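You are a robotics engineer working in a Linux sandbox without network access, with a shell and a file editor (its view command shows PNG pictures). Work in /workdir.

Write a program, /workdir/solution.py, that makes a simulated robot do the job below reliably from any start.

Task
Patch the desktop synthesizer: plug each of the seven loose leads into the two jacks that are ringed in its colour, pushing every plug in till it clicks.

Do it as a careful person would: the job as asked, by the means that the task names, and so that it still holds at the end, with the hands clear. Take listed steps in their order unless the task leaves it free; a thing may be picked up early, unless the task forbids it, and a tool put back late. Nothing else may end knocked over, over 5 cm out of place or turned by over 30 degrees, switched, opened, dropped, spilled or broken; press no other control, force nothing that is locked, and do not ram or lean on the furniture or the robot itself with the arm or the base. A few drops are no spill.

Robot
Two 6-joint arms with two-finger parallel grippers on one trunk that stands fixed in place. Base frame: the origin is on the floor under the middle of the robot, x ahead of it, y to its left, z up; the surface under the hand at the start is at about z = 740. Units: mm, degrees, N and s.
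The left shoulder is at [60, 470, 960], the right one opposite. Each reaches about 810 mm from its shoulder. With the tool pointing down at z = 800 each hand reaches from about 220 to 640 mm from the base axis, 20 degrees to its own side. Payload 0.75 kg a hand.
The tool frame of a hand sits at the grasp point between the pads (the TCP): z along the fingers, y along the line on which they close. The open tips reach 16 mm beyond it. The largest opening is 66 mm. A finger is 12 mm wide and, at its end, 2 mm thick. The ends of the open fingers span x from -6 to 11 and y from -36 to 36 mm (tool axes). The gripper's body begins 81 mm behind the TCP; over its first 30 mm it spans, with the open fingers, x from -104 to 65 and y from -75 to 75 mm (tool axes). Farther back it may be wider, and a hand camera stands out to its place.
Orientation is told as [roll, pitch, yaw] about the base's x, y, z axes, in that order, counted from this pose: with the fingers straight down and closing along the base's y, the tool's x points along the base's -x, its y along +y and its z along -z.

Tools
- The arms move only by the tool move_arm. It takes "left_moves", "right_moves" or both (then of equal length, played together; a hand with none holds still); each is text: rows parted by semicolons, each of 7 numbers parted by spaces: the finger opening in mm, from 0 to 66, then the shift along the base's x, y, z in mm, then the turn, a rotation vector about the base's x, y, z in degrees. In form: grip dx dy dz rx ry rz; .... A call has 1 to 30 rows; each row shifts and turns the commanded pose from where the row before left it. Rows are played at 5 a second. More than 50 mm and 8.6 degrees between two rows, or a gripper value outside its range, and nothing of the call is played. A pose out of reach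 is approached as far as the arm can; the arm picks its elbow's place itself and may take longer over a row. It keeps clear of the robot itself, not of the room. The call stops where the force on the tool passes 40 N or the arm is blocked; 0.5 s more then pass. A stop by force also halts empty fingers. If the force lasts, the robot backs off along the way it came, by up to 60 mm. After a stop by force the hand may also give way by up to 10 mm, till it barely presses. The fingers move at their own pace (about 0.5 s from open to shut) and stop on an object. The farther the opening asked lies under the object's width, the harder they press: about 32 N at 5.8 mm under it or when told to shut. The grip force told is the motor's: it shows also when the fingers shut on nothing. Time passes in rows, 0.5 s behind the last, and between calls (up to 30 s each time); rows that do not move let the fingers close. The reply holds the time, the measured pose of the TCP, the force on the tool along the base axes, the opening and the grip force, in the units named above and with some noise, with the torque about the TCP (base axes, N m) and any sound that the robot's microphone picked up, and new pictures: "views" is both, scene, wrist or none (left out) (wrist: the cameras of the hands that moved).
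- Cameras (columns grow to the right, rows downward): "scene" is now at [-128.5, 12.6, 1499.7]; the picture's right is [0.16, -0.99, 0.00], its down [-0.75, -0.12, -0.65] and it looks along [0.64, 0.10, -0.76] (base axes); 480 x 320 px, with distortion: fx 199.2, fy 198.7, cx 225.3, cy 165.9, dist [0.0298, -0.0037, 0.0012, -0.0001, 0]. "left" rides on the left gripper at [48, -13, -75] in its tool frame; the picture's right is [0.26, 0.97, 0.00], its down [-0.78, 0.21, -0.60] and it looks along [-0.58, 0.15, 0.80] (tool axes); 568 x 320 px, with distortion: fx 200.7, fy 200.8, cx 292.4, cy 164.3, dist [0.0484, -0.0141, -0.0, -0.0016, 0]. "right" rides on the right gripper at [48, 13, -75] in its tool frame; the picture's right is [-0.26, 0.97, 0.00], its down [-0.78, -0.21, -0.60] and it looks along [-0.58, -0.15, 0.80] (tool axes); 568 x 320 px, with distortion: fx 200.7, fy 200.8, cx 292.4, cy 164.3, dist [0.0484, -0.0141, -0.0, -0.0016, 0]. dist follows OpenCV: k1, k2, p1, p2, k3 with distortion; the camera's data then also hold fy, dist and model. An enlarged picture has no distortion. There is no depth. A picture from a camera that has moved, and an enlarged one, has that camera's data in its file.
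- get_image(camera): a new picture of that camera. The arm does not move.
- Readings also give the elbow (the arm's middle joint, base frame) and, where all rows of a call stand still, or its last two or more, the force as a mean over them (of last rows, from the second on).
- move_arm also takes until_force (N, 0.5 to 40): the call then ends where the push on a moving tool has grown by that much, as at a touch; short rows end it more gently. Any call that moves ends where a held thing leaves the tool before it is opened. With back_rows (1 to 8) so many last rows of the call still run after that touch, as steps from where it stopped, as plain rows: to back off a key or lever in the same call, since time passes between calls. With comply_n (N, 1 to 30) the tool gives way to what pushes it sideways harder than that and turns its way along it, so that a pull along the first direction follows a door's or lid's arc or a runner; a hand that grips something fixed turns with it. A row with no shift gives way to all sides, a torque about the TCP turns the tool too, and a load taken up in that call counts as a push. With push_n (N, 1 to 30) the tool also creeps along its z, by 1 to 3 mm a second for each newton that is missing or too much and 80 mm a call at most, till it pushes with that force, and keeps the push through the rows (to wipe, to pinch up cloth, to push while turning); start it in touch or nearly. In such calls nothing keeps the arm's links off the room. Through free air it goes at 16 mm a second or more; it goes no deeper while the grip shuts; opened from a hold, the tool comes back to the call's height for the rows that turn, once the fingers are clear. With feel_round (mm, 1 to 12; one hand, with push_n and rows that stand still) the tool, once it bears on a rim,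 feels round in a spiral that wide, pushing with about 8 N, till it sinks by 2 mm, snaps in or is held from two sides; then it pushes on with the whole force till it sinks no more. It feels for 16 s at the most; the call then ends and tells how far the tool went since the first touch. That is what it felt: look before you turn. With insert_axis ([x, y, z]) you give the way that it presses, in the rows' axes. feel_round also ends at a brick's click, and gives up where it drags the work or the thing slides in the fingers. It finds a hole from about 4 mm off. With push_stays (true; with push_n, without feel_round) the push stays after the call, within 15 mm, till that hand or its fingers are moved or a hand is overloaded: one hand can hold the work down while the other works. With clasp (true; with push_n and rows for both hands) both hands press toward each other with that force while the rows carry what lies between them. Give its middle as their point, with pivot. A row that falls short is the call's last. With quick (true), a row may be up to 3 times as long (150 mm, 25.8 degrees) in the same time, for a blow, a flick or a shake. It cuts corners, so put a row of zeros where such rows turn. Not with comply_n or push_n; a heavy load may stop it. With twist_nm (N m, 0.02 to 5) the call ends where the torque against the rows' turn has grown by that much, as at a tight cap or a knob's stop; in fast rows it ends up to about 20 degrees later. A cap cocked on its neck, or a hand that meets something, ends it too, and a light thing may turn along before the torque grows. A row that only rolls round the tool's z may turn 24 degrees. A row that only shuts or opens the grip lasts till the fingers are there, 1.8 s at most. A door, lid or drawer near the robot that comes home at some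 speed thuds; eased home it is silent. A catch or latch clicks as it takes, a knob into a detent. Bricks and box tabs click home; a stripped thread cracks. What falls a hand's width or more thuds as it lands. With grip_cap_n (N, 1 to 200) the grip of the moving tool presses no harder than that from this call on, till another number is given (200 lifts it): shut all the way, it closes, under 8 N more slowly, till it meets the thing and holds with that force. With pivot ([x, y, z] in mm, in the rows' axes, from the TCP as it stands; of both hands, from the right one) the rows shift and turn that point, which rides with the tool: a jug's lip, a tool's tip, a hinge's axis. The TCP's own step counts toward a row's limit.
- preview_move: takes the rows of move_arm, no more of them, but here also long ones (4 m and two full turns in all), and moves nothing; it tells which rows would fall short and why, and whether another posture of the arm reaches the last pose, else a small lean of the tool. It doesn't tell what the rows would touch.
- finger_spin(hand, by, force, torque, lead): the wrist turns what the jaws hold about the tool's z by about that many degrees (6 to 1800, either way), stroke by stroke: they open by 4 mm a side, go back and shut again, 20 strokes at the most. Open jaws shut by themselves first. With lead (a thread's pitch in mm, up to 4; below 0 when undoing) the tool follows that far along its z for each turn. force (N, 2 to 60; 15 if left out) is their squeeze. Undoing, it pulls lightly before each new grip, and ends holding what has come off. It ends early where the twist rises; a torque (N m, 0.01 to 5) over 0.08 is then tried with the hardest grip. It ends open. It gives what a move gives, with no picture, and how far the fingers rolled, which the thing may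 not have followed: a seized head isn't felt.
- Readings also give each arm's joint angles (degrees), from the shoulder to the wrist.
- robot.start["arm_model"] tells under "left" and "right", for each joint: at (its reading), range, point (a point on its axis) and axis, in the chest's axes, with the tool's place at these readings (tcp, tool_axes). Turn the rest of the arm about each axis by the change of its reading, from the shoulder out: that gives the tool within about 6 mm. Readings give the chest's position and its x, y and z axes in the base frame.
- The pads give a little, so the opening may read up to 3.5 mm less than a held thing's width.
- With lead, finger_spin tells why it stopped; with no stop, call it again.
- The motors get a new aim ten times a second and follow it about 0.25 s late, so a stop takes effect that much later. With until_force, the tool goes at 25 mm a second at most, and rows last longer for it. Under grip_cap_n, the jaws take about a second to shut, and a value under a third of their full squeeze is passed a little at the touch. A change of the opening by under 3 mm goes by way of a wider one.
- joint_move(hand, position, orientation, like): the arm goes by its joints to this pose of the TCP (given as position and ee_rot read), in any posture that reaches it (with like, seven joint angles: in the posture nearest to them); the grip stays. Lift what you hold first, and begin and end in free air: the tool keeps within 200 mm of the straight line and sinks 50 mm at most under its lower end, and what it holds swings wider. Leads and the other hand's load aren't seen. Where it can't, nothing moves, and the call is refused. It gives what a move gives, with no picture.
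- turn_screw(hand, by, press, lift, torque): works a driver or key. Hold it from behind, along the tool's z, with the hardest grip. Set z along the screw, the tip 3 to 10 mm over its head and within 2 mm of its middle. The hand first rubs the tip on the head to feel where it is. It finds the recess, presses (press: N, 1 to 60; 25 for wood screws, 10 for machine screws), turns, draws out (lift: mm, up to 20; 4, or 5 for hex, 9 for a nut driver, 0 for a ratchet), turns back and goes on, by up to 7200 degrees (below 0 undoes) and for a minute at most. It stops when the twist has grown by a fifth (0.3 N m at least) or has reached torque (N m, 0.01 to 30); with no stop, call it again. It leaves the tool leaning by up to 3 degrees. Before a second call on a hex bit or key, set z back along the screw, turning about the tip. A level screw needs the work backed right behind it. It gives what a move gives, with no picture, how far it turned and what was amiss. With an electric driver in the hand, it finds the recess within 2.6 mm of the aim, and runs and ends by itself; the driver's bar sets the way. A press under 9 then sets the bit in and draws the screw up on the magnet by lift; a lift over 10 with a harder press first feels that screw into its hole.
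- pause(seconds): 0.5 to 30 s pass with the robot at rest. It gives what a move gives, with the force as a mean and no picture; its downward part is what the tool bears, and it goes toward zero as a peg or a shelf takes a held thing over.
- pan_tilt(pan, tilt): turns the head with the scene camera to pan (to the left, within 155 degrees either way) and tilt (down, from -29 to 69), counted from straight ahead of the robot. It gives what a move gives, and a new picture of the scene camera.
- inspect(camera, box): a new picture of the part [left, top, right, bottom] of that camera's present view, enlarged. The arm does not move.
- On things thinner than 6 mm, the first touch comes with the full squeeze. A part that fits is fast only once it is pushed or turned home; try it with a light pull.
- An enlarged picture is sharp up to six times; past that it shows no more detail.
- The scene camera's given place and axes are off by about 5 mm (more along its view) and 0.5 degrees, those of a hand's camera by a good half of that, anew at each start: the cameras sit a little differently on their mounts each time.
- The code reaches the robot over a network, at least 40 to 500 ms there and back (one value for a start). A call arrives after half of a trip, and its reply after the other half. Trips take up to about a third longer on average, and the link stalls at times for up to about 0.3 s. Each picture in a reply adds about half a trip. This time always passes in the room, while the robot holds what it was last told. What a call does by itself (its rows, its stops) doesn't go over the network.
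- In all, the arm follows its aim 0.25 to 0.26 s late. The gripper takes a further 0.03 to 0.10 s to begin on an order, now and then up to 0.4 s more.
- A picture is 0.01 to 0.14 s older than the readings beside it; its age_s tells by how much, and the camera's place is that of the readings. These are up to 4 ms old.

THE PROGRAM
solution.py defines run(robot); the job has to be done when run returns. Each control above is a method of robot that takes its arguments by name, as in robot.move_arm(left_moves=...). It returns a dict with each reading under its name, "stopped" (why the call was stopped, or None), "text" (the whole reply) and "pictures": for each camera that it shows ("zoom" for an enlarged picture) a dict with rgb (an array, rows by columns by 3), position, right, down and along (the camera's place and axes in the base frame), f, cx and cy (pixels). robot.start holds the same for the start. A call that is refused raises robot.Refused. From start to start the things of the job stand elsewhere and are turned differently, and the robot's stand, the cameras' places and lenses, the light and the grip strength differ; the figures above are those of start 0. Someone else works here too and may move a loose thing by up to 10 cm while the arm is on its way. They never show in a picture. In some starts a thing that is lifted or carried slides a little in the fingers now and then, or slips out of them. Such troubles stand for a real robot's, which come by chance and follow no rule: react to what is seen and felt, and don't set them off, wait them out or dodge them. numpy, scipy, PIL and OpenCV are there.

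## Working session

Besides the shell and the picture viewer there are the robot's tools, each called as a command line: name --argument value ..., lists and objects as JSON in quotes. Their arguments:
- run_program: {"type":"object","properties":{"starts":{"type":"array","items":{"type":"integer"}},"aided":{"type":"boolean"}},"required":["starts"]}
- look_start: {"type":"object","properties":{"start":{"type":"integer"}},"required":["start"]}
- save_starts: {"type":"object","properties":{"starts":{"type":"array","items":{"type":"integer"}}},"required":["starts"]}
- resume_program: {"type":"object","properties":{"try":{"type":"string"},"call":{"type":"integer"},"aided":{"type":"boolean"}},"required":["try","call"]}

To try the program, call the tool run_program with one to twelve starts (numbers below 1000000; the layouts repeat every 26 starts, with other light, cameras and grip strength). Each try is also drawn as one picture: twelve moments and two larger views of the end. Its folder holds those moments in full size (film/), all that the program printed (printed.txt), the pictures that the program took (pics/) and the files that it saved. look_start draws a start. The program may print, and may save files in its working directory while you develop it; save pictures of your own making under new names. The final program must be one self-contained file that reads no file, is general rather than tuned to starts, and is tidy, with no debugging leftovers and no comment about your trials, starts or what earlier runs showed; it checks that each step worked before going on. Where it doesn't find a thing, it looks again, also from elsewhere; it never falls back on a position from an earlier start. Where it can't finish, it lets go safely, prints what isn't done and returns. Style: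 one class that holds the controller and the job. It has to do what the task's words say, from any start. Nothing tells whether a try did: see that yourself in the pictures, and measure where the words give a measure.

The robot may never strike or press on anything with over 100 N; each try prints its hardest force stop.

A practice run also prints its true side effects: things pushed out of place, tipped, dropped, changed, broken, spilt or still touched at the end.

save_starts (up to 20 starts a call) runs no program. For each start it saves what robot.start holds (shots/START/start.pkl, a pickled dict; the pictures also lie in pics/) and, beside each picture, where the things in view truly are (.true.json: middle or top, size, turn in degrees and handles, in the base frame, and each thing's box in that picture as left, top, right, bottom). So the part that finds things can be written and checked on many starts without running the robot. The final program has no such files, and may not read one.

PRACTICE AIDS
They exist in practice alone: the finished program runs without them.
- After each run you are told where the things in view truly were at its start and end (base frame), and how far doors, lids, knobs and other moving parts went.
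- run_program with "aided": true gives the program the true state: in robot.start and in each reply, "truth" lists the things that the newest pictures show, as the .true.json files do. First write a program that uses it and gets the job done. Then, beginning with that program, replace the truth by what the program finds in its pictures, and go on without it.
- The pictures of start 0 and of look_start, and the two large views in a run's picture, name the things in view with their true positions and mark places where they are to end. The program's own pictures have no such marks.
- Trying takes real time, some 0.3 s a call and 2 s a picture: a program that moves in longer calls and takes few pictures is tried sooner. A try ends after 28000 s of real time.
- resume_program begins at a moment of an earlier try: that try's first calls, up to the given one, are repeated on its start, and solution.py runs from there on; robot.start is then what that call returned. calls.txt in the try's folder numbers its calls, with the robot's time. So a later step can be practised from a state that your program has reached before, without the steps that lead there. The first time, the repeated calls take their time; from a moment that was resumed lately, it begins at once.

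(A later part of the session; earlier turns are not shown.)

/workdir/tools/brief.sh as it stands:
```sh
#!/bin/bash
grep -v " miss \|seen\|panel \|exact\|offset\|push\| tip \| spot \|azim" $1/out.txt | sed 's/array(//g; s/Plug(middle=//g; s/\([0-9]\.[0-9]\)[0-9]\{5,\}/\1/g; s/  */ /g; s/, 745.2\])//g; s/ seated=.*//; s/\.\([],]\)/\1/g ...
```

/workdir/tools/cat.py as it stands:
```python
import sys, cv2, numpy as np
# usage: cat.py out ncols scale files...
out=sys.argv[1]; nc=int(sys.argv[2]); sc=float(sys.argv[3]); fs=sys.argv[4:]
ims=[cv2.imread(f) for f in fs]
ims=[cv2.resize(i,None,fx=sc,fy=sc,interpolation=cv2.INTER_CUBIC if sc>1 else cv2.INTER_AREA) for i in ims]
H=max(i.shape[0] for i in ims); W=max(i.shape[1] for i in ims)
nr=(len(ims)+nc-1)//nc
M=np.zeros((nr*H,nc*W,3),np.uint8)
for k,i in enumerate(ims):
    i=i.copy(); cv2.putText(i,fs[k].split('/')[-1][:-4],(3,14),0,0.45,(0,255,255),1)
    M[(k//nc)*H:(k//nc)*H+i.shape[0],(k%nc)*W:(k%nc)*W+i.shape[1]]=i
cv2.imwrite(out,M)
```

View /workdir/tmp/a.png

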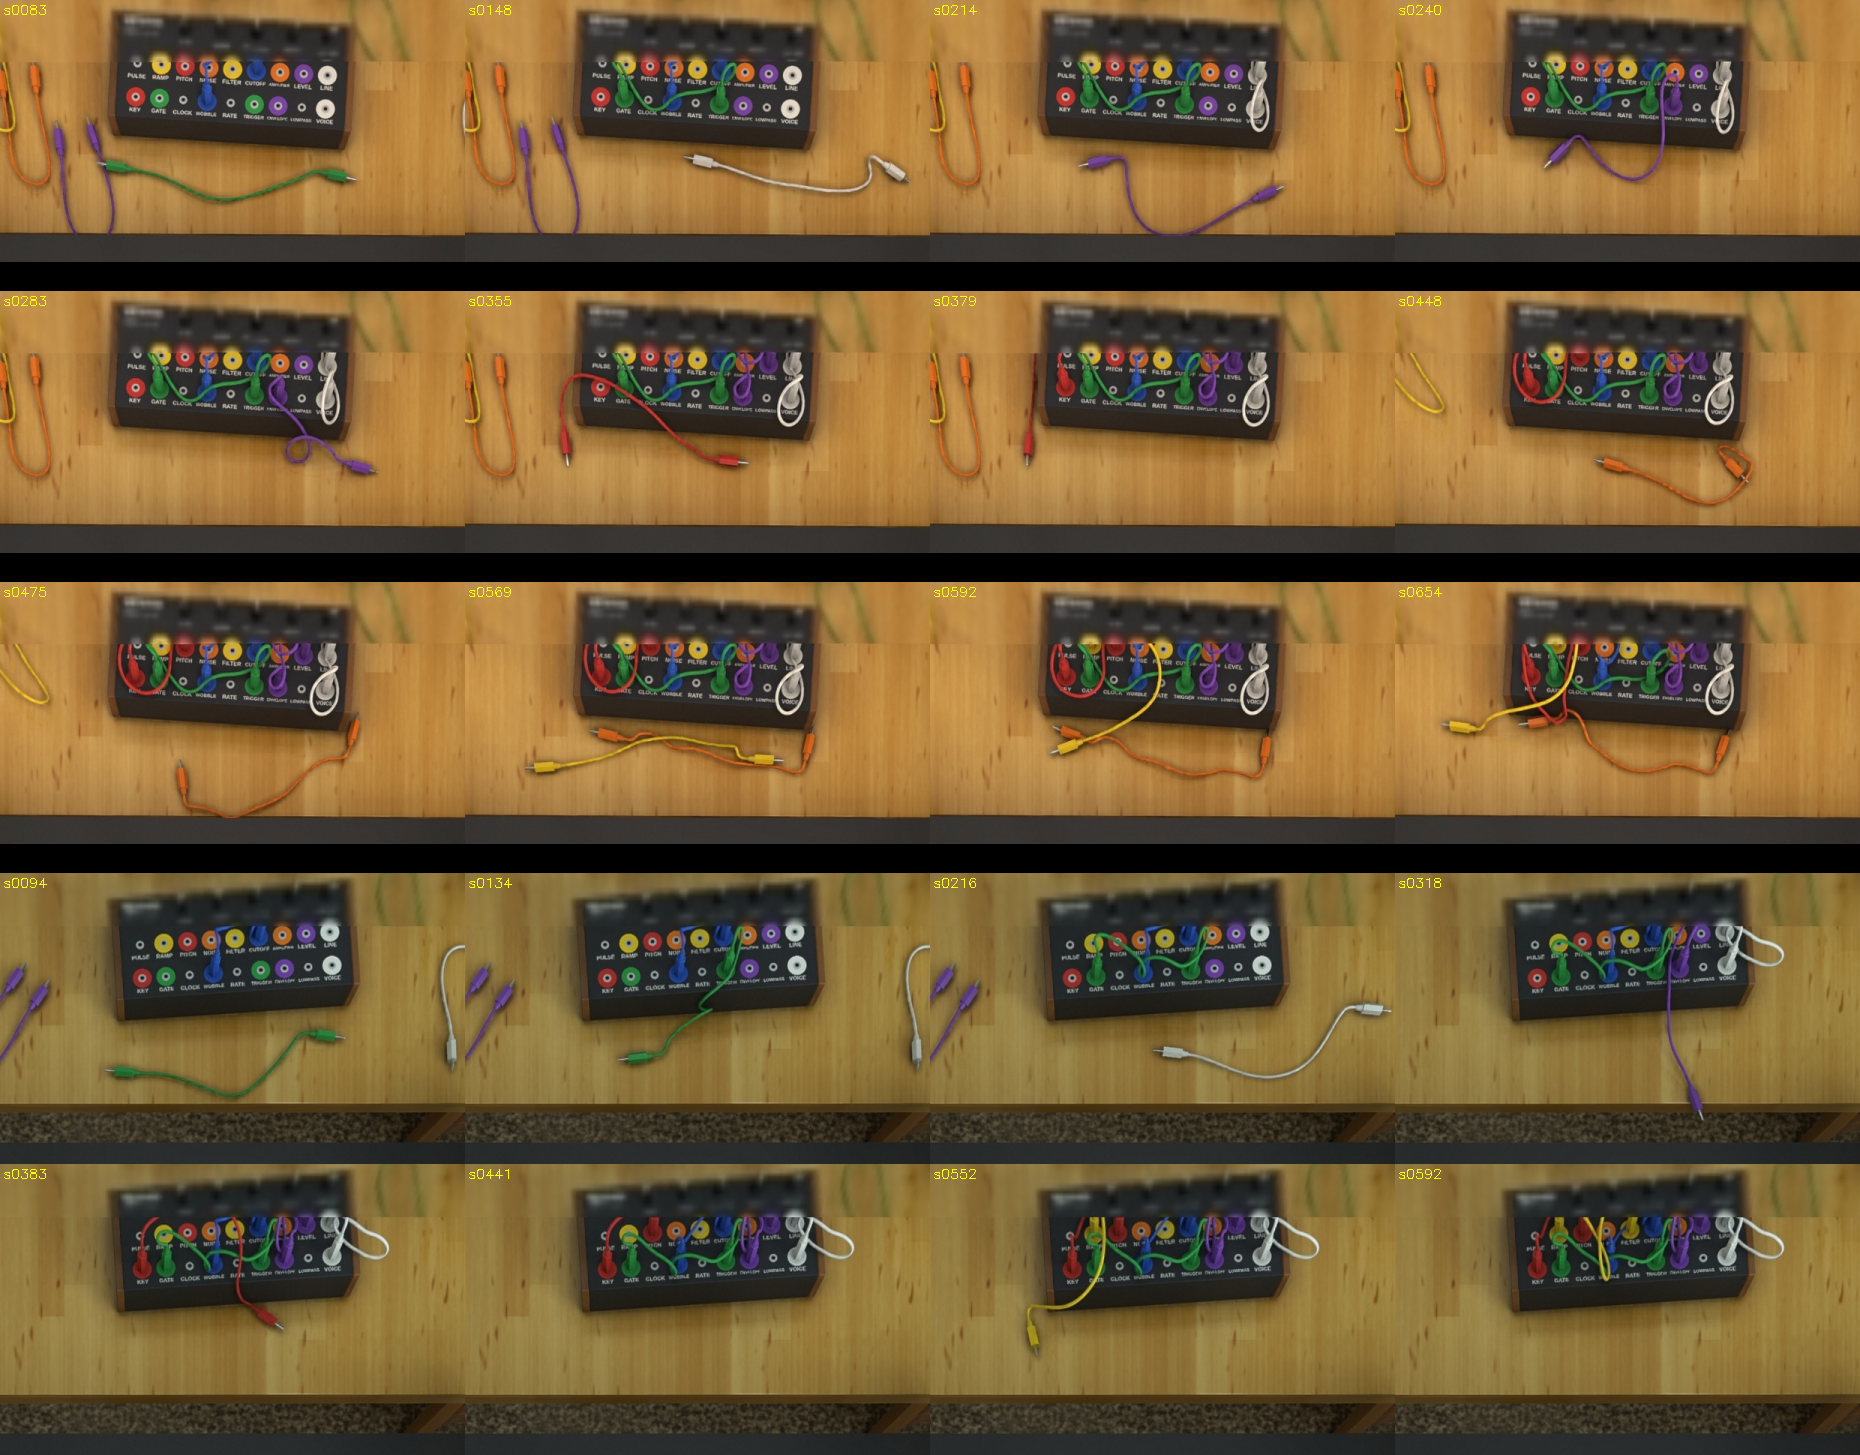

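```bash
cd /workdir; f() { awk -v a=$2 -v b=$3 '$1>=a && $1<=b' runs/025_start$1/out.txt | cut -c1-190 | grep -v seen; }; f 7 424 440; echo; f 3 377 394; echo; f 5 309 326; grep -n "^43[5-9]\|^44[01]" runs/025_start7/calls.txt | cut -c1-200; sed -n 435,440p runs/025_start7/calls.txt | cut -c1-250
```

```text
 424  plugging inf []
 424  laying 2.2 ['left', Plug(middle=array([437.3, 319.3, 745.2]), yaw=29.999999999999993), array([ 15., 180.,   0.,   0.]), Plug(middle=array([337.5,  21.8, 745.2]), yaw=94.5), array([ 361
 426     miss [-1.  -0.7  1.1] [-26.9  19.6 115.1  20.4  38.7 107.9]
 427    spot [430.5 325.8 746.8] 25.37 pitch 7.54 agree 0.87 mount [-1.2 -0.2  6.6]
 428     miss [ 0.3  1.8 -1.8] [-27.6  24.6 118.7  24.6  30.1 106.4]
 429    spot [430.3 323.7 744.5] 24.87 pitch 5.46 agree 0.91 mount [-1.3 -0.2  6.7]
 429    exact [-0.5  0.1  1.2] pitch 5.86 count 75
 430     miss [0.1 3.2 2. ] [-28.8  27.2 119.3  28.   27.2 102.1]
 430    offset [-7.4  4.3  0.5] touch [-0.2  2.8  0.5] [-1.9, 1.4, 13.9]
 431    gap 10.5
 432    held [-3.1  0.  -4.5] pitch 4.04 count 44 needed 25 angle 70.99 
 433     miss [-5.1 -0.6  5.6] [-28.6 -32.6 117.9  27.3  27.2 103.4]
 434     miss [  2.2  -4.  -14.6] [-70.2  24.9  51.3   8.   60.4  16.2]
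 435     miss [ 0.3 -0.1  0. ] [-61.2  43.9  72.8   8.   60.4  16.1]
 436     miss [ 1.9 -0.1  1.3] [-61.   70.5  30.    7.   97.4  20.7]
 438     miss [-0.6 -1.9 -0.1] [-61.6  43.6  38.4   6.9  97.8  21. ]
 439    heard thud, thud joint_move
 439 == orange t=623.7 real=1482 seated=[0, 1, 3, 5, 6, 8, 11, 14, 16, 17]

 377  plugging inf []
 377  laying 1.49 ['right', Plug(middle=array([ 454.3, -421.1,  745.2]), yaw=160.0), array([-35.,   0.,   0.,   0.]), Plug(middle=array([366.6, -58.6, 745.2]), yaw=-88.5), array([358.8, 241.
 379     miss [-1.2  1.6 -0.6] [ 17.3  13.8 134.8 -83.6  20.2 -65.1]
 380    spot [ 447.8 -428.8  739.1] 159.79 pitch -1.71 agree 0.9 mount [-3.2 -0.5  2.8]
 381     miss [ 0.1 -1.3 -1.3] [  15.9   24.1  134.4 -110.8   21.   -37.1]
 382    spot [ 449.3 -428.1  741.5] 160.45 pitch -3.47 agree 0.96 mount [-3.2 -0.5  2.8]
 382    exact [0.1 0.3 3.3] pitch 2.29 count 82
 383     miss [-0.9 -0.9  3. ] [  16.5   27.   133.2 -113.7   22.4  -32.4]
 383    offset [-5.  -7.4 -0.3] touch [-0.6 -0.8  1.5] [-21.0, -0.8, 26.8]
 384    STOP stopped in row 2 (right hand): the force on the tool passed its limit at 40 N (the reading
 385    gap 10.6
 386    held [-0.7 -0.5 -3.1] pitch 0.37 count 53 needed 25 angle 124.63 
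 387     miss [-4.6 -2.8  4.9] [  15.7  -33.1  131.4 -113.8   21.9  -32.1]
 389     miss [-3.9  0.7  1.7] [61.6 53.3 20.  65.6 27.8 74.3]
 390     miss [-11.8 303.5 303. ] [61.2 60.1 19.3 62.  28.4 78.7]
 392     miss [  4.1 269.7 289.9] [57.1 59.9 19.5 48.6 45.7 95.6]
 393    heard thud move_arm
 394 == red t=491.5 real=1339 seated=[1, 3, 5, 6, 8, 14, 16, 17]

 309  plugging inf []
 309  laying 2.01 ['right', Plug(middle=array([ 329.5, -487.7,  745.2]), yaw=-160.00000000000003), array([0., 0., 0., 0.]), Plug(middle=array([308. , -66.7, 745.2]), yaw=-93.0), array([335.7
 311     miss [-0.5 -0.6 -0.3] [ -2.9  10.6 130.1  -0.1  39.2 157.3]
 312    spot [ 313.9 -492.2  747.6] -162.09 pitch 7.05 agree 0.86 mount [ 4.1  2.1 -0.6]
 313     miss [-0.6  0.1 -0.8] [ -4.6  12.9 138.8   0.   28.5 157.4]
 314    spot [ 314.5 -494.   747.4] -162.92 pitch 12.71 agree 0.8 mount [ 4.1  2.1 -0.6]
 314    exact [ 0.8 -0.5 -2.2] pitch 0.36 count 85
 315     miss [0.3 0.3 1.2] [ -5.   16.  141.1   0.   22.9 157. ]
 315    offset [-15.5  -5.9  -0.2] touch [-0.5  0.3 -0.1] [1.2, 1.3, 19.6]
 316    gap 10.2
 317    held [ 39.   -8.5 -49.9] pitch -20.09 count 55 needed 25 angle 110.53 
 318     miss [  70.4   -8.  -321.7] [ -5.1 -40.5 162.7  -0.8  22.8 157.8]
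 320     miss [ -32.2 -604.2 -323. ] [ 14.7 -42.7 161.8   3.6  21.1 173.1]
 322     miss [ -39.3 -340.6   58.2] [ 15.5 -42.2 162.3   3.2  20.8 173.4]
 324     miss [ -39.3 -371.6  107.9] [  7.1 -44.9 162.3  14.6  23.6 160.2]
 325    heard thud move_arm
 326 == red t=470.6 real=1227 seated=[1, 3, 5, 6, 8, 14, 16, 17]
435:435 616.4 s move_arm
436:436 618.1 s move_arm
437:437 619.1 s move_arm
438:438 621.4 s move_arm
439:439 623.7 s joint_move
440:440 623.9 s inspect
441:441 624.1 s inspect
435 616.4 s move_arm
436 618.1 s move_arm
437 619.1 s move_arm
438 621.4 s move_arm
439 623.7 s joint_move
440 623.9 s inspect
```

```bash
cd /workdir; f() { awk -v a=$2 -v b=$3 '$1>=a && $1<=b' runs/025_start$1/out.txt | cut -c1-170 | grep -v seen; }; f 0 244 264; echo; f 0 357 422 | grep -v "miss\|push"; f 0 416 422; python3 tools/cat.py tmp/a.png 3 1.0 runs/025_start0/v0253.jpg runs/025_start0/v0255.jpg runs/025_start0/v0258.jpg runs/025_start0/v0365.jpg runs/025_start0/v0367.jpg runs/025_start0/v0370.jpg runs/025_start0/v0376.jpg runs/025_start0/v0380.jpg runs/025_start0/v0416.jpg
```

```text
 244    push 11.0 [ -1.8  -1.5 -10.7] [0.1, 0.2, 8.9]
 245    heard snap move_arm
 245    push 15.0 [ -1.7  -1.1 -15.3] [-5.4, -4.8, 19.7]
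 246    STOP stopped in row 2 (right hand): the force on the tool passed its limit at 40 N (the reading
 247     miss [-2.1  1.3  1. ] [ 58.5   7.2 116.4 -89.8  20.6 118. ]
 248 == purple t=334.9 real=785 seated=[1, 3, 5, 6, 8, 14, 17]
 250  plugging inf []
 250  laying 2.02 ['right', Plug(middle=array([353.3,  55.3, 745.2]), yaw=-140.0), array([-25.,   0.,   0.,   0.]), Plug(middle=array([ 359.4, -206.9,  745.2]), yaw=-100.
 252     miss [-1.5 -1.  -0.4] [  63.3   44.2   72.4  -14.9   41.  -147.6]
 253    spot [345.1  70.6 744.2] -135.49 pitch 3.04 agree 0.87 mount [ 1.6  1.2 -3.2]
 254     miss [ 0.4 -0.8 -1.1] [  64.7   50.9   68.9  -14.3   37.6 -150. ]
 255    spot [349.9  68.7 760.7] -135.4 pitch 4.78 agree 0.73 mount [ 1.6  1.2 -3.2]
 255    exact [  3.5  -2.9 -10.4] pitch 5.11 count 67
 256     miss [-0.4  0.3  0.7] [  64.9   52.3   69.1  -14.5   36.  -149.7]
 256    offset [-7.3 13.6  4.9] touch [-0.6  0.4 -0.8] [-3.0, -9.7, 7.1]
 257    gap 9.2
 258    held [ 1.7 -2.3 -3.6] pitch 26.28 count 31 needed 25 angle 87.68 
 260     miss [-3.  23.   6.7] [ 44.7  20.1 106.6  -1.2  48.  142.5]
 261     miss [ 5.4 30.3 29.3] [ 44.6  29.  104.1  -1.2  43.1 142.6]
 263     miss [-3.2  2.3  1.4] [ 45.8  -1.1 111.2  -0.7  42.  142.7]
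 264 == purple t=363.7 real=894 seated=[1, 3, 5, 6, 8, 14, 17]

 357  plugging 2.41 ['left', Plug(middle=array([350.9, -87. , 745.2]), yaw=-80.00000000000003), array([ 35., 180.,   0.,   0.]), 11]
 360    spot [351.1 -76.9 741.4] -73.33 pitch 5.52 agree 0.85 mount [-3.6  0.1 -0.5]
 362    spot [353.5 -76.8 739.4] -72.7 pitch 1.83 agree 0.87 mount [-3.6  0.1 -0.5]
 362    exact [-2.8  0.6  8.7] pitch 13.08 count 78
 363    offset [ 2.4 12.8  2.9] touch [-2.2 -2.7  1.7] [-7.9, 7.2, 8.2]
 364    gap 9.2
 365    held [-1.5 -0.3 -1.6] pitch 9.13 count 49 needed 25 angle 45.83 
 367    panel left [-17.    5.    5.2] [-2.4  0.2 -9.7] count 179
 367    tip [-15.8   3.5  37.6] slant 2.02
 367    azimuth -95.0 oblique -40.91 glide [-0.   0.9  1. ]
 370    panel left [ 0.  -2.3  1.1] [-2.6 -0.2 -9.8] count 149
 370    tip [-10.1  -3.   10.8] slant 0.83
 370    held [-3.3  1.8  6.6] pitch -7.87 count 23 needed 26 angle 53.74 
 376    panel left [ 0.6 -1.7 -0.8] [-2.5 -0.1 -9.9] count 111
 376    tip [-6.1 -5.2 -0.5] slant 1.95
 376    MISS slide -0.91
 380    panel left [ 1.  -1.6  0.3] [-2.5 -0.2 -9.8] count 155
 380    tip [-11.1  -2.8  12.4] slant 0.6
 380    held [-2.  -4.7 -6.9] pitch 12.99 count 23 needed 34 angle 32.74 
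 386    panel left [ 0.6 -1.6 -0.6] [-2.5  0.  -9.9] count 108
 386    tip [-6.  -4.6 -0.1] slant 2.29
 386    MISS slide -0.11
 390    panel left [ 0.7 -1.9  0.2] [-2.7 -0.3 -9.9] count 156
 390    tip [-9.4 -2.5 13. ] slant 0.63
 390    held [-0.6 -2.   1.7] pitch 44.83 count 26 needed 29 angle 11.01 
 396    panel left [ 0.4 -1.  -0.5] [-2.5 -0.  -9.9] count 116
 396    tip [-5.2 -4.2  0.1] slant 2.18
 396    MISS slide 0.21
 400    panel left [ 1.1 -2.   0.1] [-2.7 -0.2 -9.9] count 136
 400    tip [-10.7  -2.   10.4] slant 0.87
 400    held [-1.6  1.1  2.3] pitch -8.47 count 27 needed 30 angle 54.34 
 406    panel left [-0.1 -1.5 -0.4] [-2.5  0.1 -9.9] count 113
 406    tip [-5.  -4.9 -0.1] slant 2.35
 406    MISS slide -0.17
 410    panel left [ 1.4 -1.5  0.3] [-2.5 -0.3 -9.8] count 155
 410    tip [-10.   -2.2  12.1] slant 0.58
 410    held [-3.3 -0.5  8.4] pitch 45.44 count 25 needed 29 angle 12.76 
 416    panel left [ 0.2 -1.5 -0.7] [-2.6 -0.1 -9.9] count 121
 416    tip [-4.  -5.3 -0. ] slant 1.52
 416    MISS slide -0.02
 419    STOP stopped in row 11 (left hand): the force on the tool passed its limit at 40 N (the reading
 422 == red t=524.0 real=1538 seated=[0, 1, 3, 5, 6, 8, 14, 17]
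 416    panel left [ 0.2 -1.5 -0.7] [-2.6 -0.1 -9.9] count 121
 416    tip [-4.  -5.3 -0. ] slant 1.52
 416    MISS slide -0.02
 417     miss [-0.9 -0.5 -3.6] [-33.7  40.3  86.6 -62.1  48.7 107.7]
 418     miss [ 23.9  20.5 -12.6] [ -53.9   32.6   90.4  -61.9   18.5 -101.5]
 419    STOP stopped in row 11 (left hand): the force on the tool passed its limit at 40 N (the reading
 419     miss [11.4 -0.  32.2] [-55.8  46.6  84.4 -74.1  17.3 -89. ]
 421     miss [4.3 1.3 1.3] [-54.8  21.5  95.4 -74.4  17.2 -89.5]
 422 == red t=524.0 real=1538 seated=[0, 1, 3, 5, 6, 8, 14, 17]
```

View /workdir/tmp/a.png

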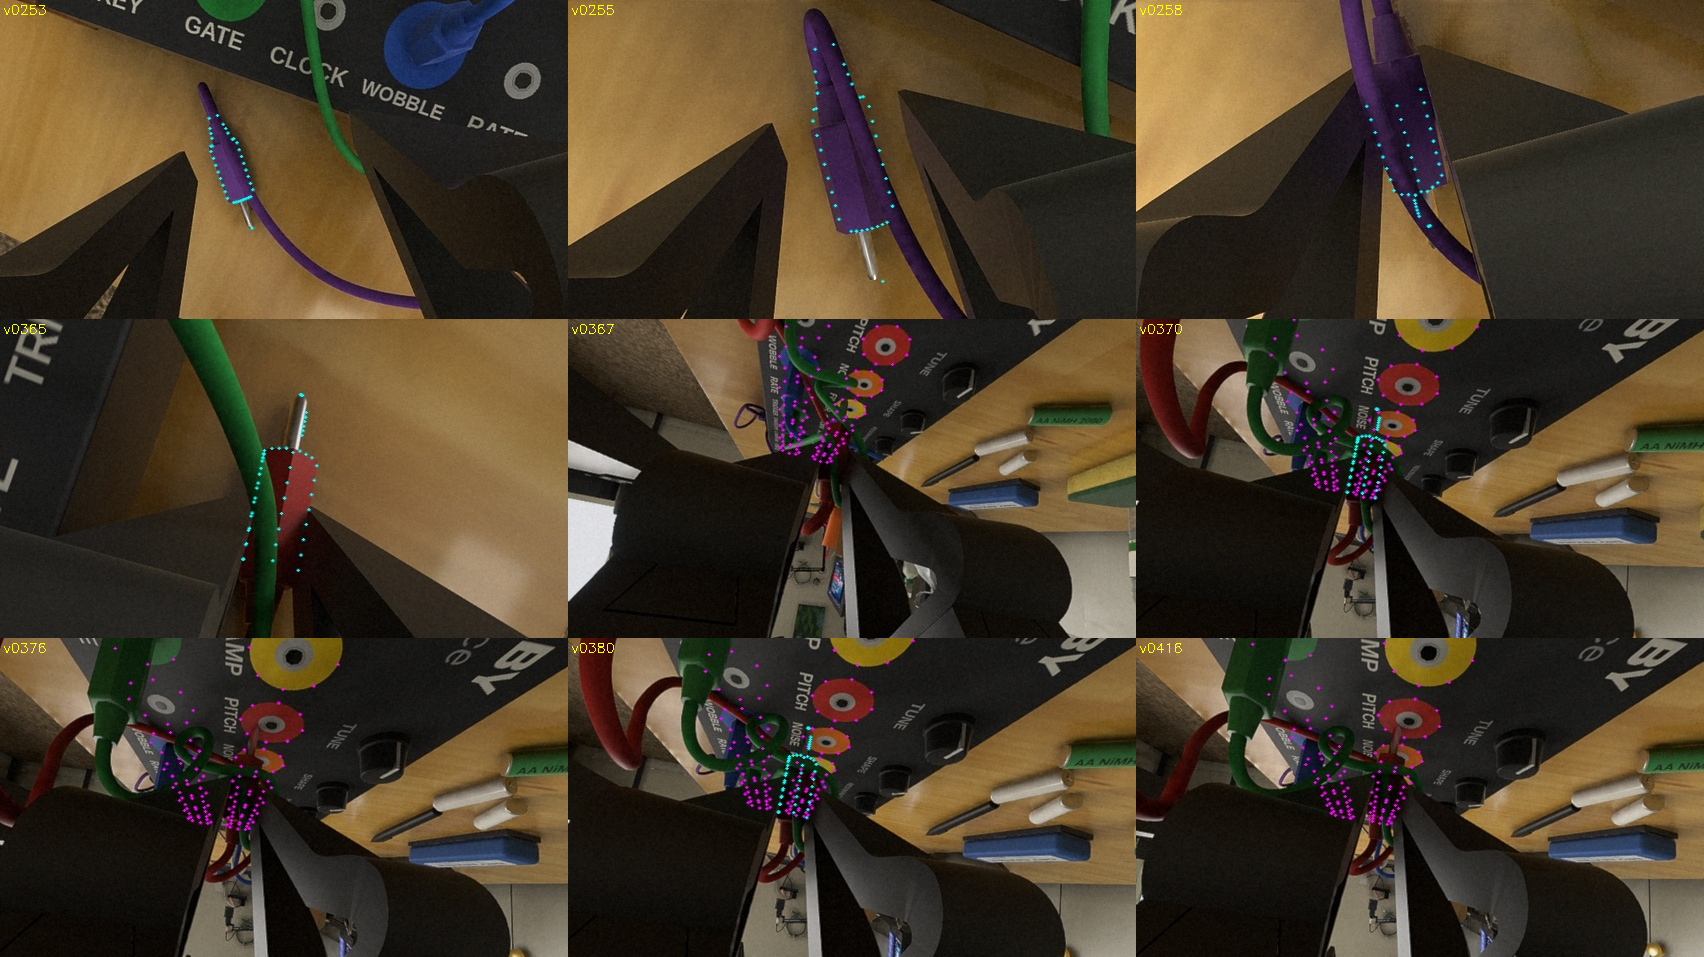

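```bash
cd /workdir; f() { awk -v a=$2 -v b=$3 '$1>=a && $1<=b' runs/025_start$1/out.txt | cut -c1-130 | grep -v "seen\|miss"; }; f 3 423 452; echo; f 3 698 745; R=runs/025_start3; python3 tools/cat.py tmp/a.png 3 1.0 $R/v0431.jpg $R/v0436.jpg $R/v0442.jpg $R/v0452.jpg $R/v0706.jpg $R/v0708.jpg $R/v0711.jpg $R/v0743.jpg $R/v0753.jpg
```

```text
 423  plugging 1.49 ['left', Plug(middle=array([403. , 223. , 745.2]), yaw=-10.000000000000005), array([ 40., 180.,   0.,   0.]), 
 426    spot [416.  234.9 744.4] -6.95 pitch 10.95 agree 0.92 mount [-0.3  1.3  2.5]
 428    spot [416.8 232.5 745. ] -7.77 pitch 1.87 agree 0.96 mount [-0.3  1.3  2.5]
 428    exact [-1.9  0.8  4.3] pitch 1.57 count 82
 429    offset [12.2 10.6  4.1] touch [-0.3  1.7 -0. ] [-12.7, 7.6, 17.0]
 430    gap 9.4
 431    held [ 2.5 -0.   1.1] pitch 1.61 count 62 needed 25 angle 48.39 
 433    panel left [ 0.7 -5.5  8.7] [-2.4  1.6 -1.2] count 149
 433    tip [ 0.9 44.6 38.4] slant 2.73
 433    azimuth -95.0 oblique -49.74 glide [0.1 0.9 1. ]
 436    panel left [-0.3 -0.4  0.6] [-2.6  1.6 -1.1] count 143
 436    tip [1.  6.3 9.9] slant 0.12
 436    held [ 1.1 -0.9 -1.3] pitch -7.19 count 46 needed 42 angle 55.61 SLIP
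 440    push 7.0 [ 1.1 -2.4  0.4] [1.7, -1.0, 14.0]
 441    push 11.0 [ 0.6 -2.   0.3] [-0.9, -0.4, 18.5]
 442    panel left [1.8 0.5 1.8] [-2.6  1.2 -0.9] count 118
 442    tip [-1.8 -2.1 -1.2] slant 1.64
 442    MISS slide -2.83
 446    panel left [-0.3 -0.5  0. ] [-2.8  1.1 -0.9] count 146
 446    tip [-1.3  7.1  9.4] slant 0.66
 446    held [ 0.8  0.3 -2. ] pitch 7.75 count 47 needed 47 angle 47.84 
 450    push 7.0 [ 1.  -1.   0.1] [3.8, -2.8, 13.2]
 451    push 11.0 [ 0.7 -0.8 -0.1] [0.0, -2.9, 18.2]
 452    panel left [-0.4  0.7 -0.2] [-2.4  1.2 -0.9] count 95
 452    tip [ 0.2 -1.1 -0. ] slant 2.07
 452    MISS slide -0.07

 698  plugging 3.24 ['left', Plug(middle=array([366. , -58.4, 745.2]), yaw=-100.55194704354703), array([ 30., 180.,   0.,  12.]), 
 701    spot [366.8 -54.4 752. ] -104.36 pitch -5.9 agree 0.93 mount [-0.3  1.3  2.5]
 703    spot [360.7 -52.3 749.5] -104.28 pitch -8.34 agree 0.91 mount [-0.3  1.3  2.5]
 703    exact [-0.7  0.4  1. ] pitch 1.65 count 81
 704    offset [-4.8  6.9  5.2] touch [-0.6  0.3 -0.8] [-0.9, 2.6, 5.5]
 705    gap 9.1
 706    held [ 2.3 -0.1 -0.5] pitch 1.79 count 60 needed 25 angle 58.21 
 708    panel left [ 9.5 15.4 -2. ] [0.3 0.6 1.8] count 172
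 708    tip [-49.3   1.3  45. ] slant 0.6
 708    azimuth -20.0 oblique 29.1 glide [-0.9  0.3  1. ]
 711    panel left [-0.1 -0.4  0.2] [0.3 0.6 2. ] count 153
 711    tip [-7.5  3.1 10. ] slant 0.27
 711    held [-2.9  2.1 -2.7] pitch 4.73 count 27 needed 31 angle 53.47 
 715    push 7.0 [ 1.5 -0.3 -4.3] [-0.1, -0.4, 14.2]
 716    push 11.0 [ 1.4 -0.1 -5. ] [-2.4, 3.3, 21.9]
 717    push 15.0 [ 1.1  0.1 -5.8] [-1.7, 1.7, 24.3]
 718    push 20.0 [ 1.2  0.2 -6.2] [2.1, -3.2, 29.0]
 719    push 26.0 [ 1.1  0.5 -6.8] [2.7, -1.4, 35.1]
 720    panel left [0.4 0.3 0.2] [0.4 0.6 2. ] count 172
 720    tip [-0.  -0.  -6.4] slant 3.26
 724    panel left [-0.3 -0.2 -0.4] [0.3 0.6 2. ] count 118
 724    tip [-6.7  4.8  8.6] slant 0.21
 724    held [-1.1  0.4  3.4] pitch 7.63 count 32 needed 40 angle 50.57 
 728    push 7.0 [ 0.4  0.5 -4.5] [2.6, -2.5, 8.8]
 729    push 11.0 [ 0.2  0.5 -7. ] [4.4, -3.6, 13.8]
 730    push 15.0 [ 0.2  0.7 -7.7] [0.9, -0.5, 19.8]
 731    push 20.0 [-0.3  0.8 -9. ] [1.5, 0.6, 27.1]
 732    push 26.0 [ -1.7   1.3 -11.3] [2.2, 0.2, 32.7]
 733    panel left [0.5 0.5 0.1] [0.4 0.6 1.9] count 180
 733    tip [ -2.6   0.6 -10.9] slant 4.73
 737    panel left [-0.4 -0.   0.1] [0.3 0.6 2. ] count 122
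 737    tip [-6.4  3.8  8.7] slant 0.08
 737    held [9.3 0.3 0.9] pitch -18.89 count 29 needed 39 angle 77.49 
 741    push 7.0 [ 1.5 -1.7 -1.1] [0.0, 1.9, 14.2]
 742    push 11.0 [ 1.5 -1.7 -1.2] [0.4, -2.3, 15.4]
 743    panel left [ 0.2 -0.1 -0.5] [0.3 0.7 1.9] count 129
 743    tip [ 0.9 -2.  -0.4] slant 1.86
 743    MISS slide -1.09
```

View /workdir/tmp/a.png

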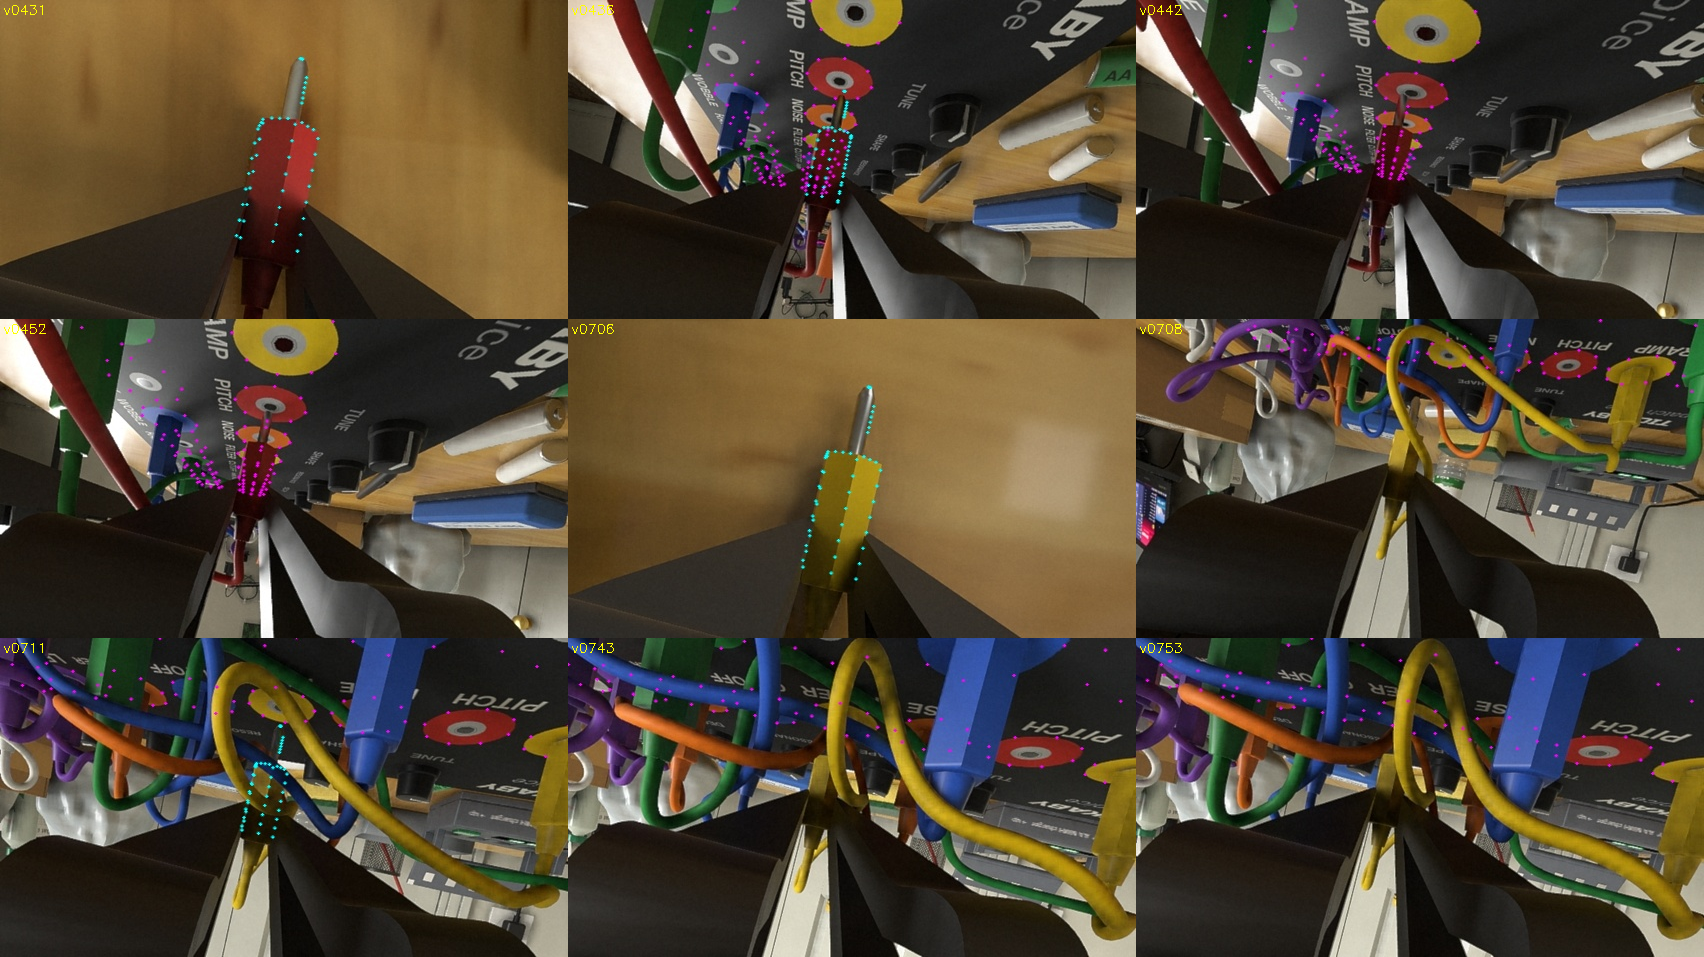

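```bash
cd /workdir; ls dev tools runs; grep -l feel_round dev/* tmp/src_v*/* 2>/dev/null; grep -l "feel_round\|felt" runs/*/out.txt runs/*/printed.txt 2>/dev/null | head; nproc; cat mk.py tools/lib.py tools/exp.sh
```

```text
dev:
base.py
e1.py
e10.py
e11.py
e2.py
e3.py
e4.py
e5.py
e6.py
e7.py
e8.py
e9.py
e_creep.py
e_slant.py
e_stiff.py
kin.py
panel.py
pic.py

runs:
002_start1
004_start0
005_start0
006_start0
007_start0
008_start0
009_start0
010_start0
011_start0
012_start0
013_start0
013_start1
013_start2
014_start0
015_start0
015_start11
015_start14
015_start18
015_start22
015_start3
015_start4
015_start5
015_start7
015_start9
016_start19
017_start2
017_start6
018_start0
019_start0
020_start0
021_start0
021_start3
021_start5
021_start7
022_start0
023_start0
024_start0
024_start3
024_start5
024_start7
025_start0
025_start3
025_start5
025_start7

tools:
brief.sh
cat.py
ed.py
exp.sh
lib.py
mont.py
mosaic.py
t2.py
t3.py
t_col.py
t_creep.py
t_det.py
t_dim.py
t_f3.py
t_fing.py
t_fing2.py
t_fit.py
t_gauge.py
t_gauge2.py
t_held.py
t_map.py
t_pairs.py
t_panel.py
t_plan.py
t_sag.py
t_stiff.py
t_tips.py
dev/e8.py
tmp/src_v1/d_job.py
tmp/src_v2/d_job.py
runs/018_start0/out.txt
runs/019_start0/out.txt
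2
#!/usr/bin/env python3
"""mk.py [final] [limit=N] [peek=1] [resume=runs/xxx:call]"""
import sys,base64,re
a=dict(x.split('=') if '=' in x else (x,1) for x in sys.argv[1:])
src=''.join(open(f'/workdir/src/{f}.py').read() for f in ('a_math','b_kin','c_see','d_job'))
if 'final' in a:
    src=''.join(l for l in src.splitlines(True) if not l.rstrip().endswith('#D'))
else:
    res,base='',0
    if 'resume' in a:
        d,c=a['resume'].split(':'); base=int(c); res=base64.b64encode(open(f'{d}/state{base:04d}.pkl','rb').read()).decode()
    src+=open('/workdir/src/z_dev.py').read()+f"LIMIT={a.get('limit',7)}\nPEEK={a.get('peek',0)}\nBASE={base}\nRESUME={res!r}\n"
open('/workdir/solution.py','w').write(src); compile(src,'solution.py','exec')
import sys,pickle,glob,time,json
for f in ('a_math','b_kin','c_see'): exec(open(f'/workdir/src/{f}.py').read())
np.set_printoptions(precision=2,suppress=True,linewidth=200)
def load(path):
    path=path.replace('.png','').replace('.json','')
    c=json.load(open(path+'.json')); c={k:(np.array(v) if isinstance(v,list) else v) for k,v in c.items()}
    c['rgb']=cv2.imread(path+'.png')[:,:,::-1].copy(); return c
def pose_of(r,h): return np.array(r[h+'_position'],float), Rotation.from_euler('xyz',r[h+'_ee_rot'],degrees=True).as_matrix()@TOOL_DOWN
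def tile(ims,n):
    h=max(i.shape[0] for i in ims); w=max(i.shape[1] for i in ims)
    ims=[np.pad(i,((0,h-i.shape[0]),(0,w-i.shape[1]),(0,0))) for i in ims]; ims+=[ims[0]*0]*(-len(ims)%n)
    return np.vstack([np.hstack(ims[i:i+n]) for i in range(0,len(ims),n)])
def notes(run):
    out=[]; f=open(f'/workdir/runs/{run}/notes.pkl','rb')
    while True:
        try: kind,call,k=pickle.load(f)
        except EOFError: return out
        for key in ('picture','side'):
            if key in k: k[key]['rgb']=cv2.imdecode(k[key]['rgb'],1)
        out.append((kind,call,k))
#!/bin/bash
# exp.sh file : solution.py = dev build + override of Patcher.run
f=$1; shift
./mk.py "$@" && cat $f >> solution.py
```

```bash
cd /workdir; grep -n -B3 -A10 feel_round tmp/src_v2/d_job.py | head -50; grep -h -A2 "feel_round\|felt" runs/018_start0/out.txt runs/019_start0/out.txt | cut -c1-330 | head -30
```

```text
55-            reply = self.call('move_arm', **{hand + '_moves': '; '.join(rows[k:k + 30])}, **options)
56-            if reply['stopped']:
57-                self.aim[hand] = self.neutral(hand)
58:                if 'feel_round' not in options:
59-                    raise Trouble(reply['stopped'])
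60-        return reply
61-
62-    def follow(self, hand, path, gap=None, speed=45., still=0, trim=0.):
63-        """Follows a joint path, making up for the joints' sag and friction."""
64-        poses, last = [], path[0]
65-        for q in paced(hand, path, speed):
66-            moving = abs(q - last) > 0.03
67-            self.side[hand], last = np.where(moving, np.sign(q - last), self.side[hand]), np.where(moving, q, last)
68-            poses.append(forward(hand, q + sag(q) + self.side[hand] * FRICTION + trim))
 143    felt ['head pan, tilt: [0.0, 52.0]', 'stops so far: 8, the hardest at 47 N'] [-1.3, -8.1, -7.2] [-2.4 -5.6 -8.2] [  41.4   34.4  106.6  111.3   22.7 -133.1]
 144    panel [-1.6 -1.1 -2.3] [-2.1 -0.5 -1.9] count 258
 144    end [-0.6 -4.7 -5.9]
--
 149    felt ['stops so far: 8, the hardest at 47 N', 'stopped in row 2 (right hand): it sank and bears again, or is held from two sides; the commanded pose is now the measured one'] [0.3, -6.0, -16.6] [  7.1 -16.3 -20.2] [  39.1   37.5  107.1  119.2   26.9 -142. ]
 150    panel [-3.5 -0.2 -3.7] [-2.4 -0.1 -1.8] count 123
 150    end [ 10.8 -16.3 -16.6]
--
 155    felt ['head pan, tilt: [0.0, 52.0]', 'stops so far: 8, the hardest at 47 N'] [-1.8, -5.5, -2.8] [ -0.2  -0.8 -14.3] [  41.6   38.2  106.2  120.8   25.7 -143.7]
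 156    panel [-3.8 -0.7 -3.6] [-2.3 -0.1 -1.7] count 128
 156    end [  3.9  -0.6 -10.7]
--
  37    felt stopped in row 2 (right hand): it sank and bears again, or is held from two sides; the commanded pose is now the measured one [0.2, 0.4, -6.0] [  2.   -1.1 -15.9] [  60.6   40.5   97.5 -116.5   17.5  133.1]
  38    panel right [ 0.9 -1.6 -1.5] [-0.3  2.5  1.4] count 221
  39    panel left [ 0.3 -0.1  0.1] [-1.2  0.8 -0.1] count 318
--
  86    felt None [-1.6, -1.7, -2.8] [ 3.3 -0.2 -5.9] [  54.3   38.   102.4 -128.2   21.7  146. ]
  87    panel right [ 0.1 -4.  -3.7] [-0.5  2.7  1.1] count 330
  88    panel left [ 0.2 -0.1 -0.2] [-1.2  1.  -0.3] count 231
--
 103    felt stopped in row 2 (right hand): it sank and bears again, or is held from two sides; the commanded pose is now the measured one [1.1, 1.4, -5.4] [  2.1  -0.3 -15. ] [ 52.9  39.3  88.8 -43.1  20.2  61.8]
 104    panel right [-0.7 -0.6 -0.8] [2.2 0.  1.1] count 385
 105    panel left [ 0.2  0.  -0. ] [-1.2  0.9 -0.3] count 219
```

```bash
cd /workdir; for s in 0 3 5 7; do awk '/push 7/{a=$0; getline; if ($0 ~ /snap/) getline; print a " | " $0}' runs/025_start$s/out.txt | sed 's/\] \[[^]]*\]/]/g; s/  */ /g' | cut -c1-90; echo; done
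```

```text
 33 push 7.0 [-0.2 0.1 -6.8] | 34 push 11.0 [ -1.8 -0.7 -13.1]
 71 push 7.0 [-0.8 -0.3 -8.1] | 72 push 11.0 [ -1.9 -0.7 -14.5]
 113 push 7.0 [-1. 1.5 -7.5] | 114 push 11.0 [ -1.8 1.7 -14. ]
 136 push 7.0 [-0. -0.9 -7.7] | 137 push 11.0 [ -0.3 -0.8 -13.8]
 177 push 7.0 [ 2.3 -0.2 -2.8] | 178 push 11.0 [-0.2 -1.2 -9.8]
 201 push 7.0 [ 0.8 -0.4 -6.8] | 202 push 11.0 [ 0.9 -0.7 -8.7]
 243 push 7.0 [ 1.8 0.1 -2.1] | 244 push 11.0 [ -1.8 -1.5 -10.7]
 351 push 7.0 [-2.3 1.7 -7.9] | 352 push 11.0 [ -2.1 1.2 -12.4]
 374 push 7.0 [-5.7 -5.3 -1.2] | 375 push 11.0 [-6.1 -5. -1.5]
 384 push 7.0 [-6. -4.5 -0.5] | 385 push 11.0 [-6.1 -4.3 -1.1]
 394 push 7.0 [-4.8 -4. -0.4] | 395 push 11.0 [-4.9 -4. -0.5]
 404 push 7.0 [-5. -4.7 -0.4] | 405 push 11.0 [-5.4 -4.7 -0.7]
 414 push 7.0 [-4.2 -5.6 -0.5] | 415 push 11.0 [-4.1 -5.5 -0.7]
 477 push 7.0 [-1.2 -0.9 -2. ] | 478 push 11.0 [-1.6 0.1 -2.6]
 487 push 7.0 [-0.6 -1.8 -0.7] | 488 push 11.0 [-0.7 -0.1 -1.1]
 497 push 7.0 [-1.1 -0.3 -7.9] | 498 push 11.0 [ -0.9 1.1 -14.8]
 581 push 7.0 [ 1.2 1.9 -3.6] | 582 push 11.0 [ 0.9 1.2 -3.9]
 697 push 7.0 [ 0.1 -1.4 -4.9] | 698 push 11.0 [ 0.1 -1.4 -6.2]

 59 push 7.0 [ 1.5 -0.1 -7.4] | 60 push 11.0 [ 1. 0.3 -13.6]
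 102 push 7.0 [ 1.4 0.4 -8.1] | 103 push 11.0 [ 1.4 0.5 -14.5]
 148 push 7.0 [ 0.7 1. -1. ] | 149 push 11.0 [-1. -1.1 -8.3]
 174 push 7.0 [ 0.4 -0.4 -4.8] | 175 push 11.0 [ 0.5 -0.7 -9.9]
 220 push 7.0 [ 1.7 -0.1 -6.9] | 221 push 11.0 [ 2.1 0.2 -8.3]
 305 push 7.0 [-0.7 -0.5 -6.3] | 306 push 11.0 [-0.4 -0.5 -8.8]
 343 push 7.0 [ 0.1 1.7 -8.2] | 344 push 11.0 [ -0.1 1.8 -13.7]
 368 push 7.0 [-0.3 2.5 -8.9] | 369 push 11.0 [ 0.2 3.3 -14. ]
 415 push 7.0 [-0.5 0.7 -7. ] | 416 push 11.0 [ -1.1 0.6 -13.5]
 440 push 7.0 [ 1.1 -2.4 0.4] | 441 push 11.0 [ 0.6 -2. 0.3]
 450 push 7.0 [ 1. -1. 0.1] | 451 push 11.0 [ 0.7 -0.8 -0.1]
 460 push 7.0 [ 1.5 -0.6 -0.1] | 461 push 11.0 [ 1.3 -0.8 -0.2]
 470 push 7.0 [ 1. 0.1 -0.5] | 471 push 11.0 [ 0.6 0.4 -0.4]
 480 push 7.0 [ 1.6 -1.9 0.1] | 481 push 11.0 [ 1.1 -1.7 -0.1]
 599 push 7.0 [ 1.8 1.3 -1.1] | 600 push 11.0 [ 0.7 -0.7 -7.8]
 627 push 7.0 [ 0.5 0.5 -7.2] | 628 push 11.0 [ 0.6 1.2 -14.1]
 673 push 7.0 [-0.5 0.5 -7.4] | 674 push 11.0 [ -0.6 2.5 -14.4]
 715 push 7.0 [ 1.5 -0.3 -4.3] | 716 push 11.0 [ 1.4 -0.1 -5. ]
 728 push 7.0 [ 0.4 0.5 -4.5] | 729 push 11.0 [ 0.2 0.5 -7. ]
 741 push 7.0 [ 1.5 -1.7 -1.1] | 742 push 11.0 [ 1.5 -1.7 -1.2]
 751 push 7.0 [ 2.4 -2.3 -0.4] | 752 push 11.0 [ 1.8 -1.9 -0.6]
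 761 push 7.0 [ 1.6 -1.7 -0.5] | 762 push 11.0 [ 0.9 -1.3 -0.6]
 824 push 7.0 [ 0.3 -0.8 -5. ] | 825 push 11.0 [ 1.4 -1.4 -4.9]

 35 push 7.0 [-0.3 0.1 -7.5] | 36 push 11.0 [ -0.2 -1. -14.1]
 58 push 7.0 [-0.1 -0. -7.9] | 59 push 11.0 [ -0.2 -0.4 -13.5]
 100 push 7.0 [-0.4 -0.3 -7.1] | 101 push 11.0 [ -2. -1.1 -13.8]
 123 push 7.0 [ 0.4 0.3 -7.5] | 124 push 11.0 [ -1.1 0.9 -13.1]
 165 push 7.0 [-0.1 -1.5 -6.7] | 166 push 11.0 [-0. -1.5 -9.4]
 189 push 7.0 [-1.2 -0.9 -6.8] | 190 push 11.0 [ -0.9 -1.6 -11.6]
 231 push 7.0 [ 0.9 -0.5 -6.6] | 232 push 11.0 [ 1. -0.1 -8.6]
 300 push 7.0 [ 0.6 0.5 -6.2] | 301 push 11.0 [ 0.1 0.1 -8.8]
 372 push 7.0 [ 1.3 -0.1 -6.2] | 373 push 11.0 [ 0.6 0.3 -10.8]
 423 push 7.0 [-1.4 -0. -7.6] | 424 push 11.0 [ -1.5 1.2 -14.1]
 586 push 7.0 [-1.4 -0.4 -6.7] | 587 push 11.0 [ -1.6 2.2 -13.4]
 609 push 7.0 [ 5.5 6.2 -2.9] | 610 push 11.0 [ 5.1 6.6 -4.5]

 33 push 7.0 [-1.3 -1.5 -6.8] | 34 push 11.0 [ -2.1 -2.6 -13.6]
 69 push 7.0 [-0.2 0.2 -6.9] | 70 push 11.0 [ -0.5 -1.1 -13.7]
 111 push 7.0 [ 0.5 -1.4 -6.4] | 112 push 11.0 [ 0.6 -1.2 -9.6]
 151 push 7.0 [ 0.1 -0.9 -7.3] | 152 push 11.0 [ -0.9 -1.6 -13.4]
 233 push 7.0 [-0.7 -0.9 -7.1] | 234 push 11.0 [ -1.5 -1.7 -13.1]
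 271 push 7.0 [-1.1 -1.4 -8.1] | 272 push 11.0 [ -1.6 -1.9 -14.4]
 312 push 7.0 [-0.9 -1.3 -7.1] | 313 push 11.0 [ -3.2 -1.3 -13.7]
 335 push 7.0 [-0.4 -1.8 -8.3] | 336 push 11.0 [ -0.6 -1.7 -13.6]
 377 push 7.0 [-0.9 -0.9 -6.6] | 378 push 11.0 [ -1.1 0.9 -13.1]
 416 push 7.0 [ 0.9 -0.8 -7.2] | 417 push 11.0 [ 0.7 -0.6 -12.1]
 546 push 7.0 [-1.2 -1.4 -7.8] | 547 push 11.0 [ -0.9 0.5 -13.4]
 585 push 7.0 [-2. -1.5 -7.4] | 586 push 11.0 [ -2.2 -1.2 -12. ]
```

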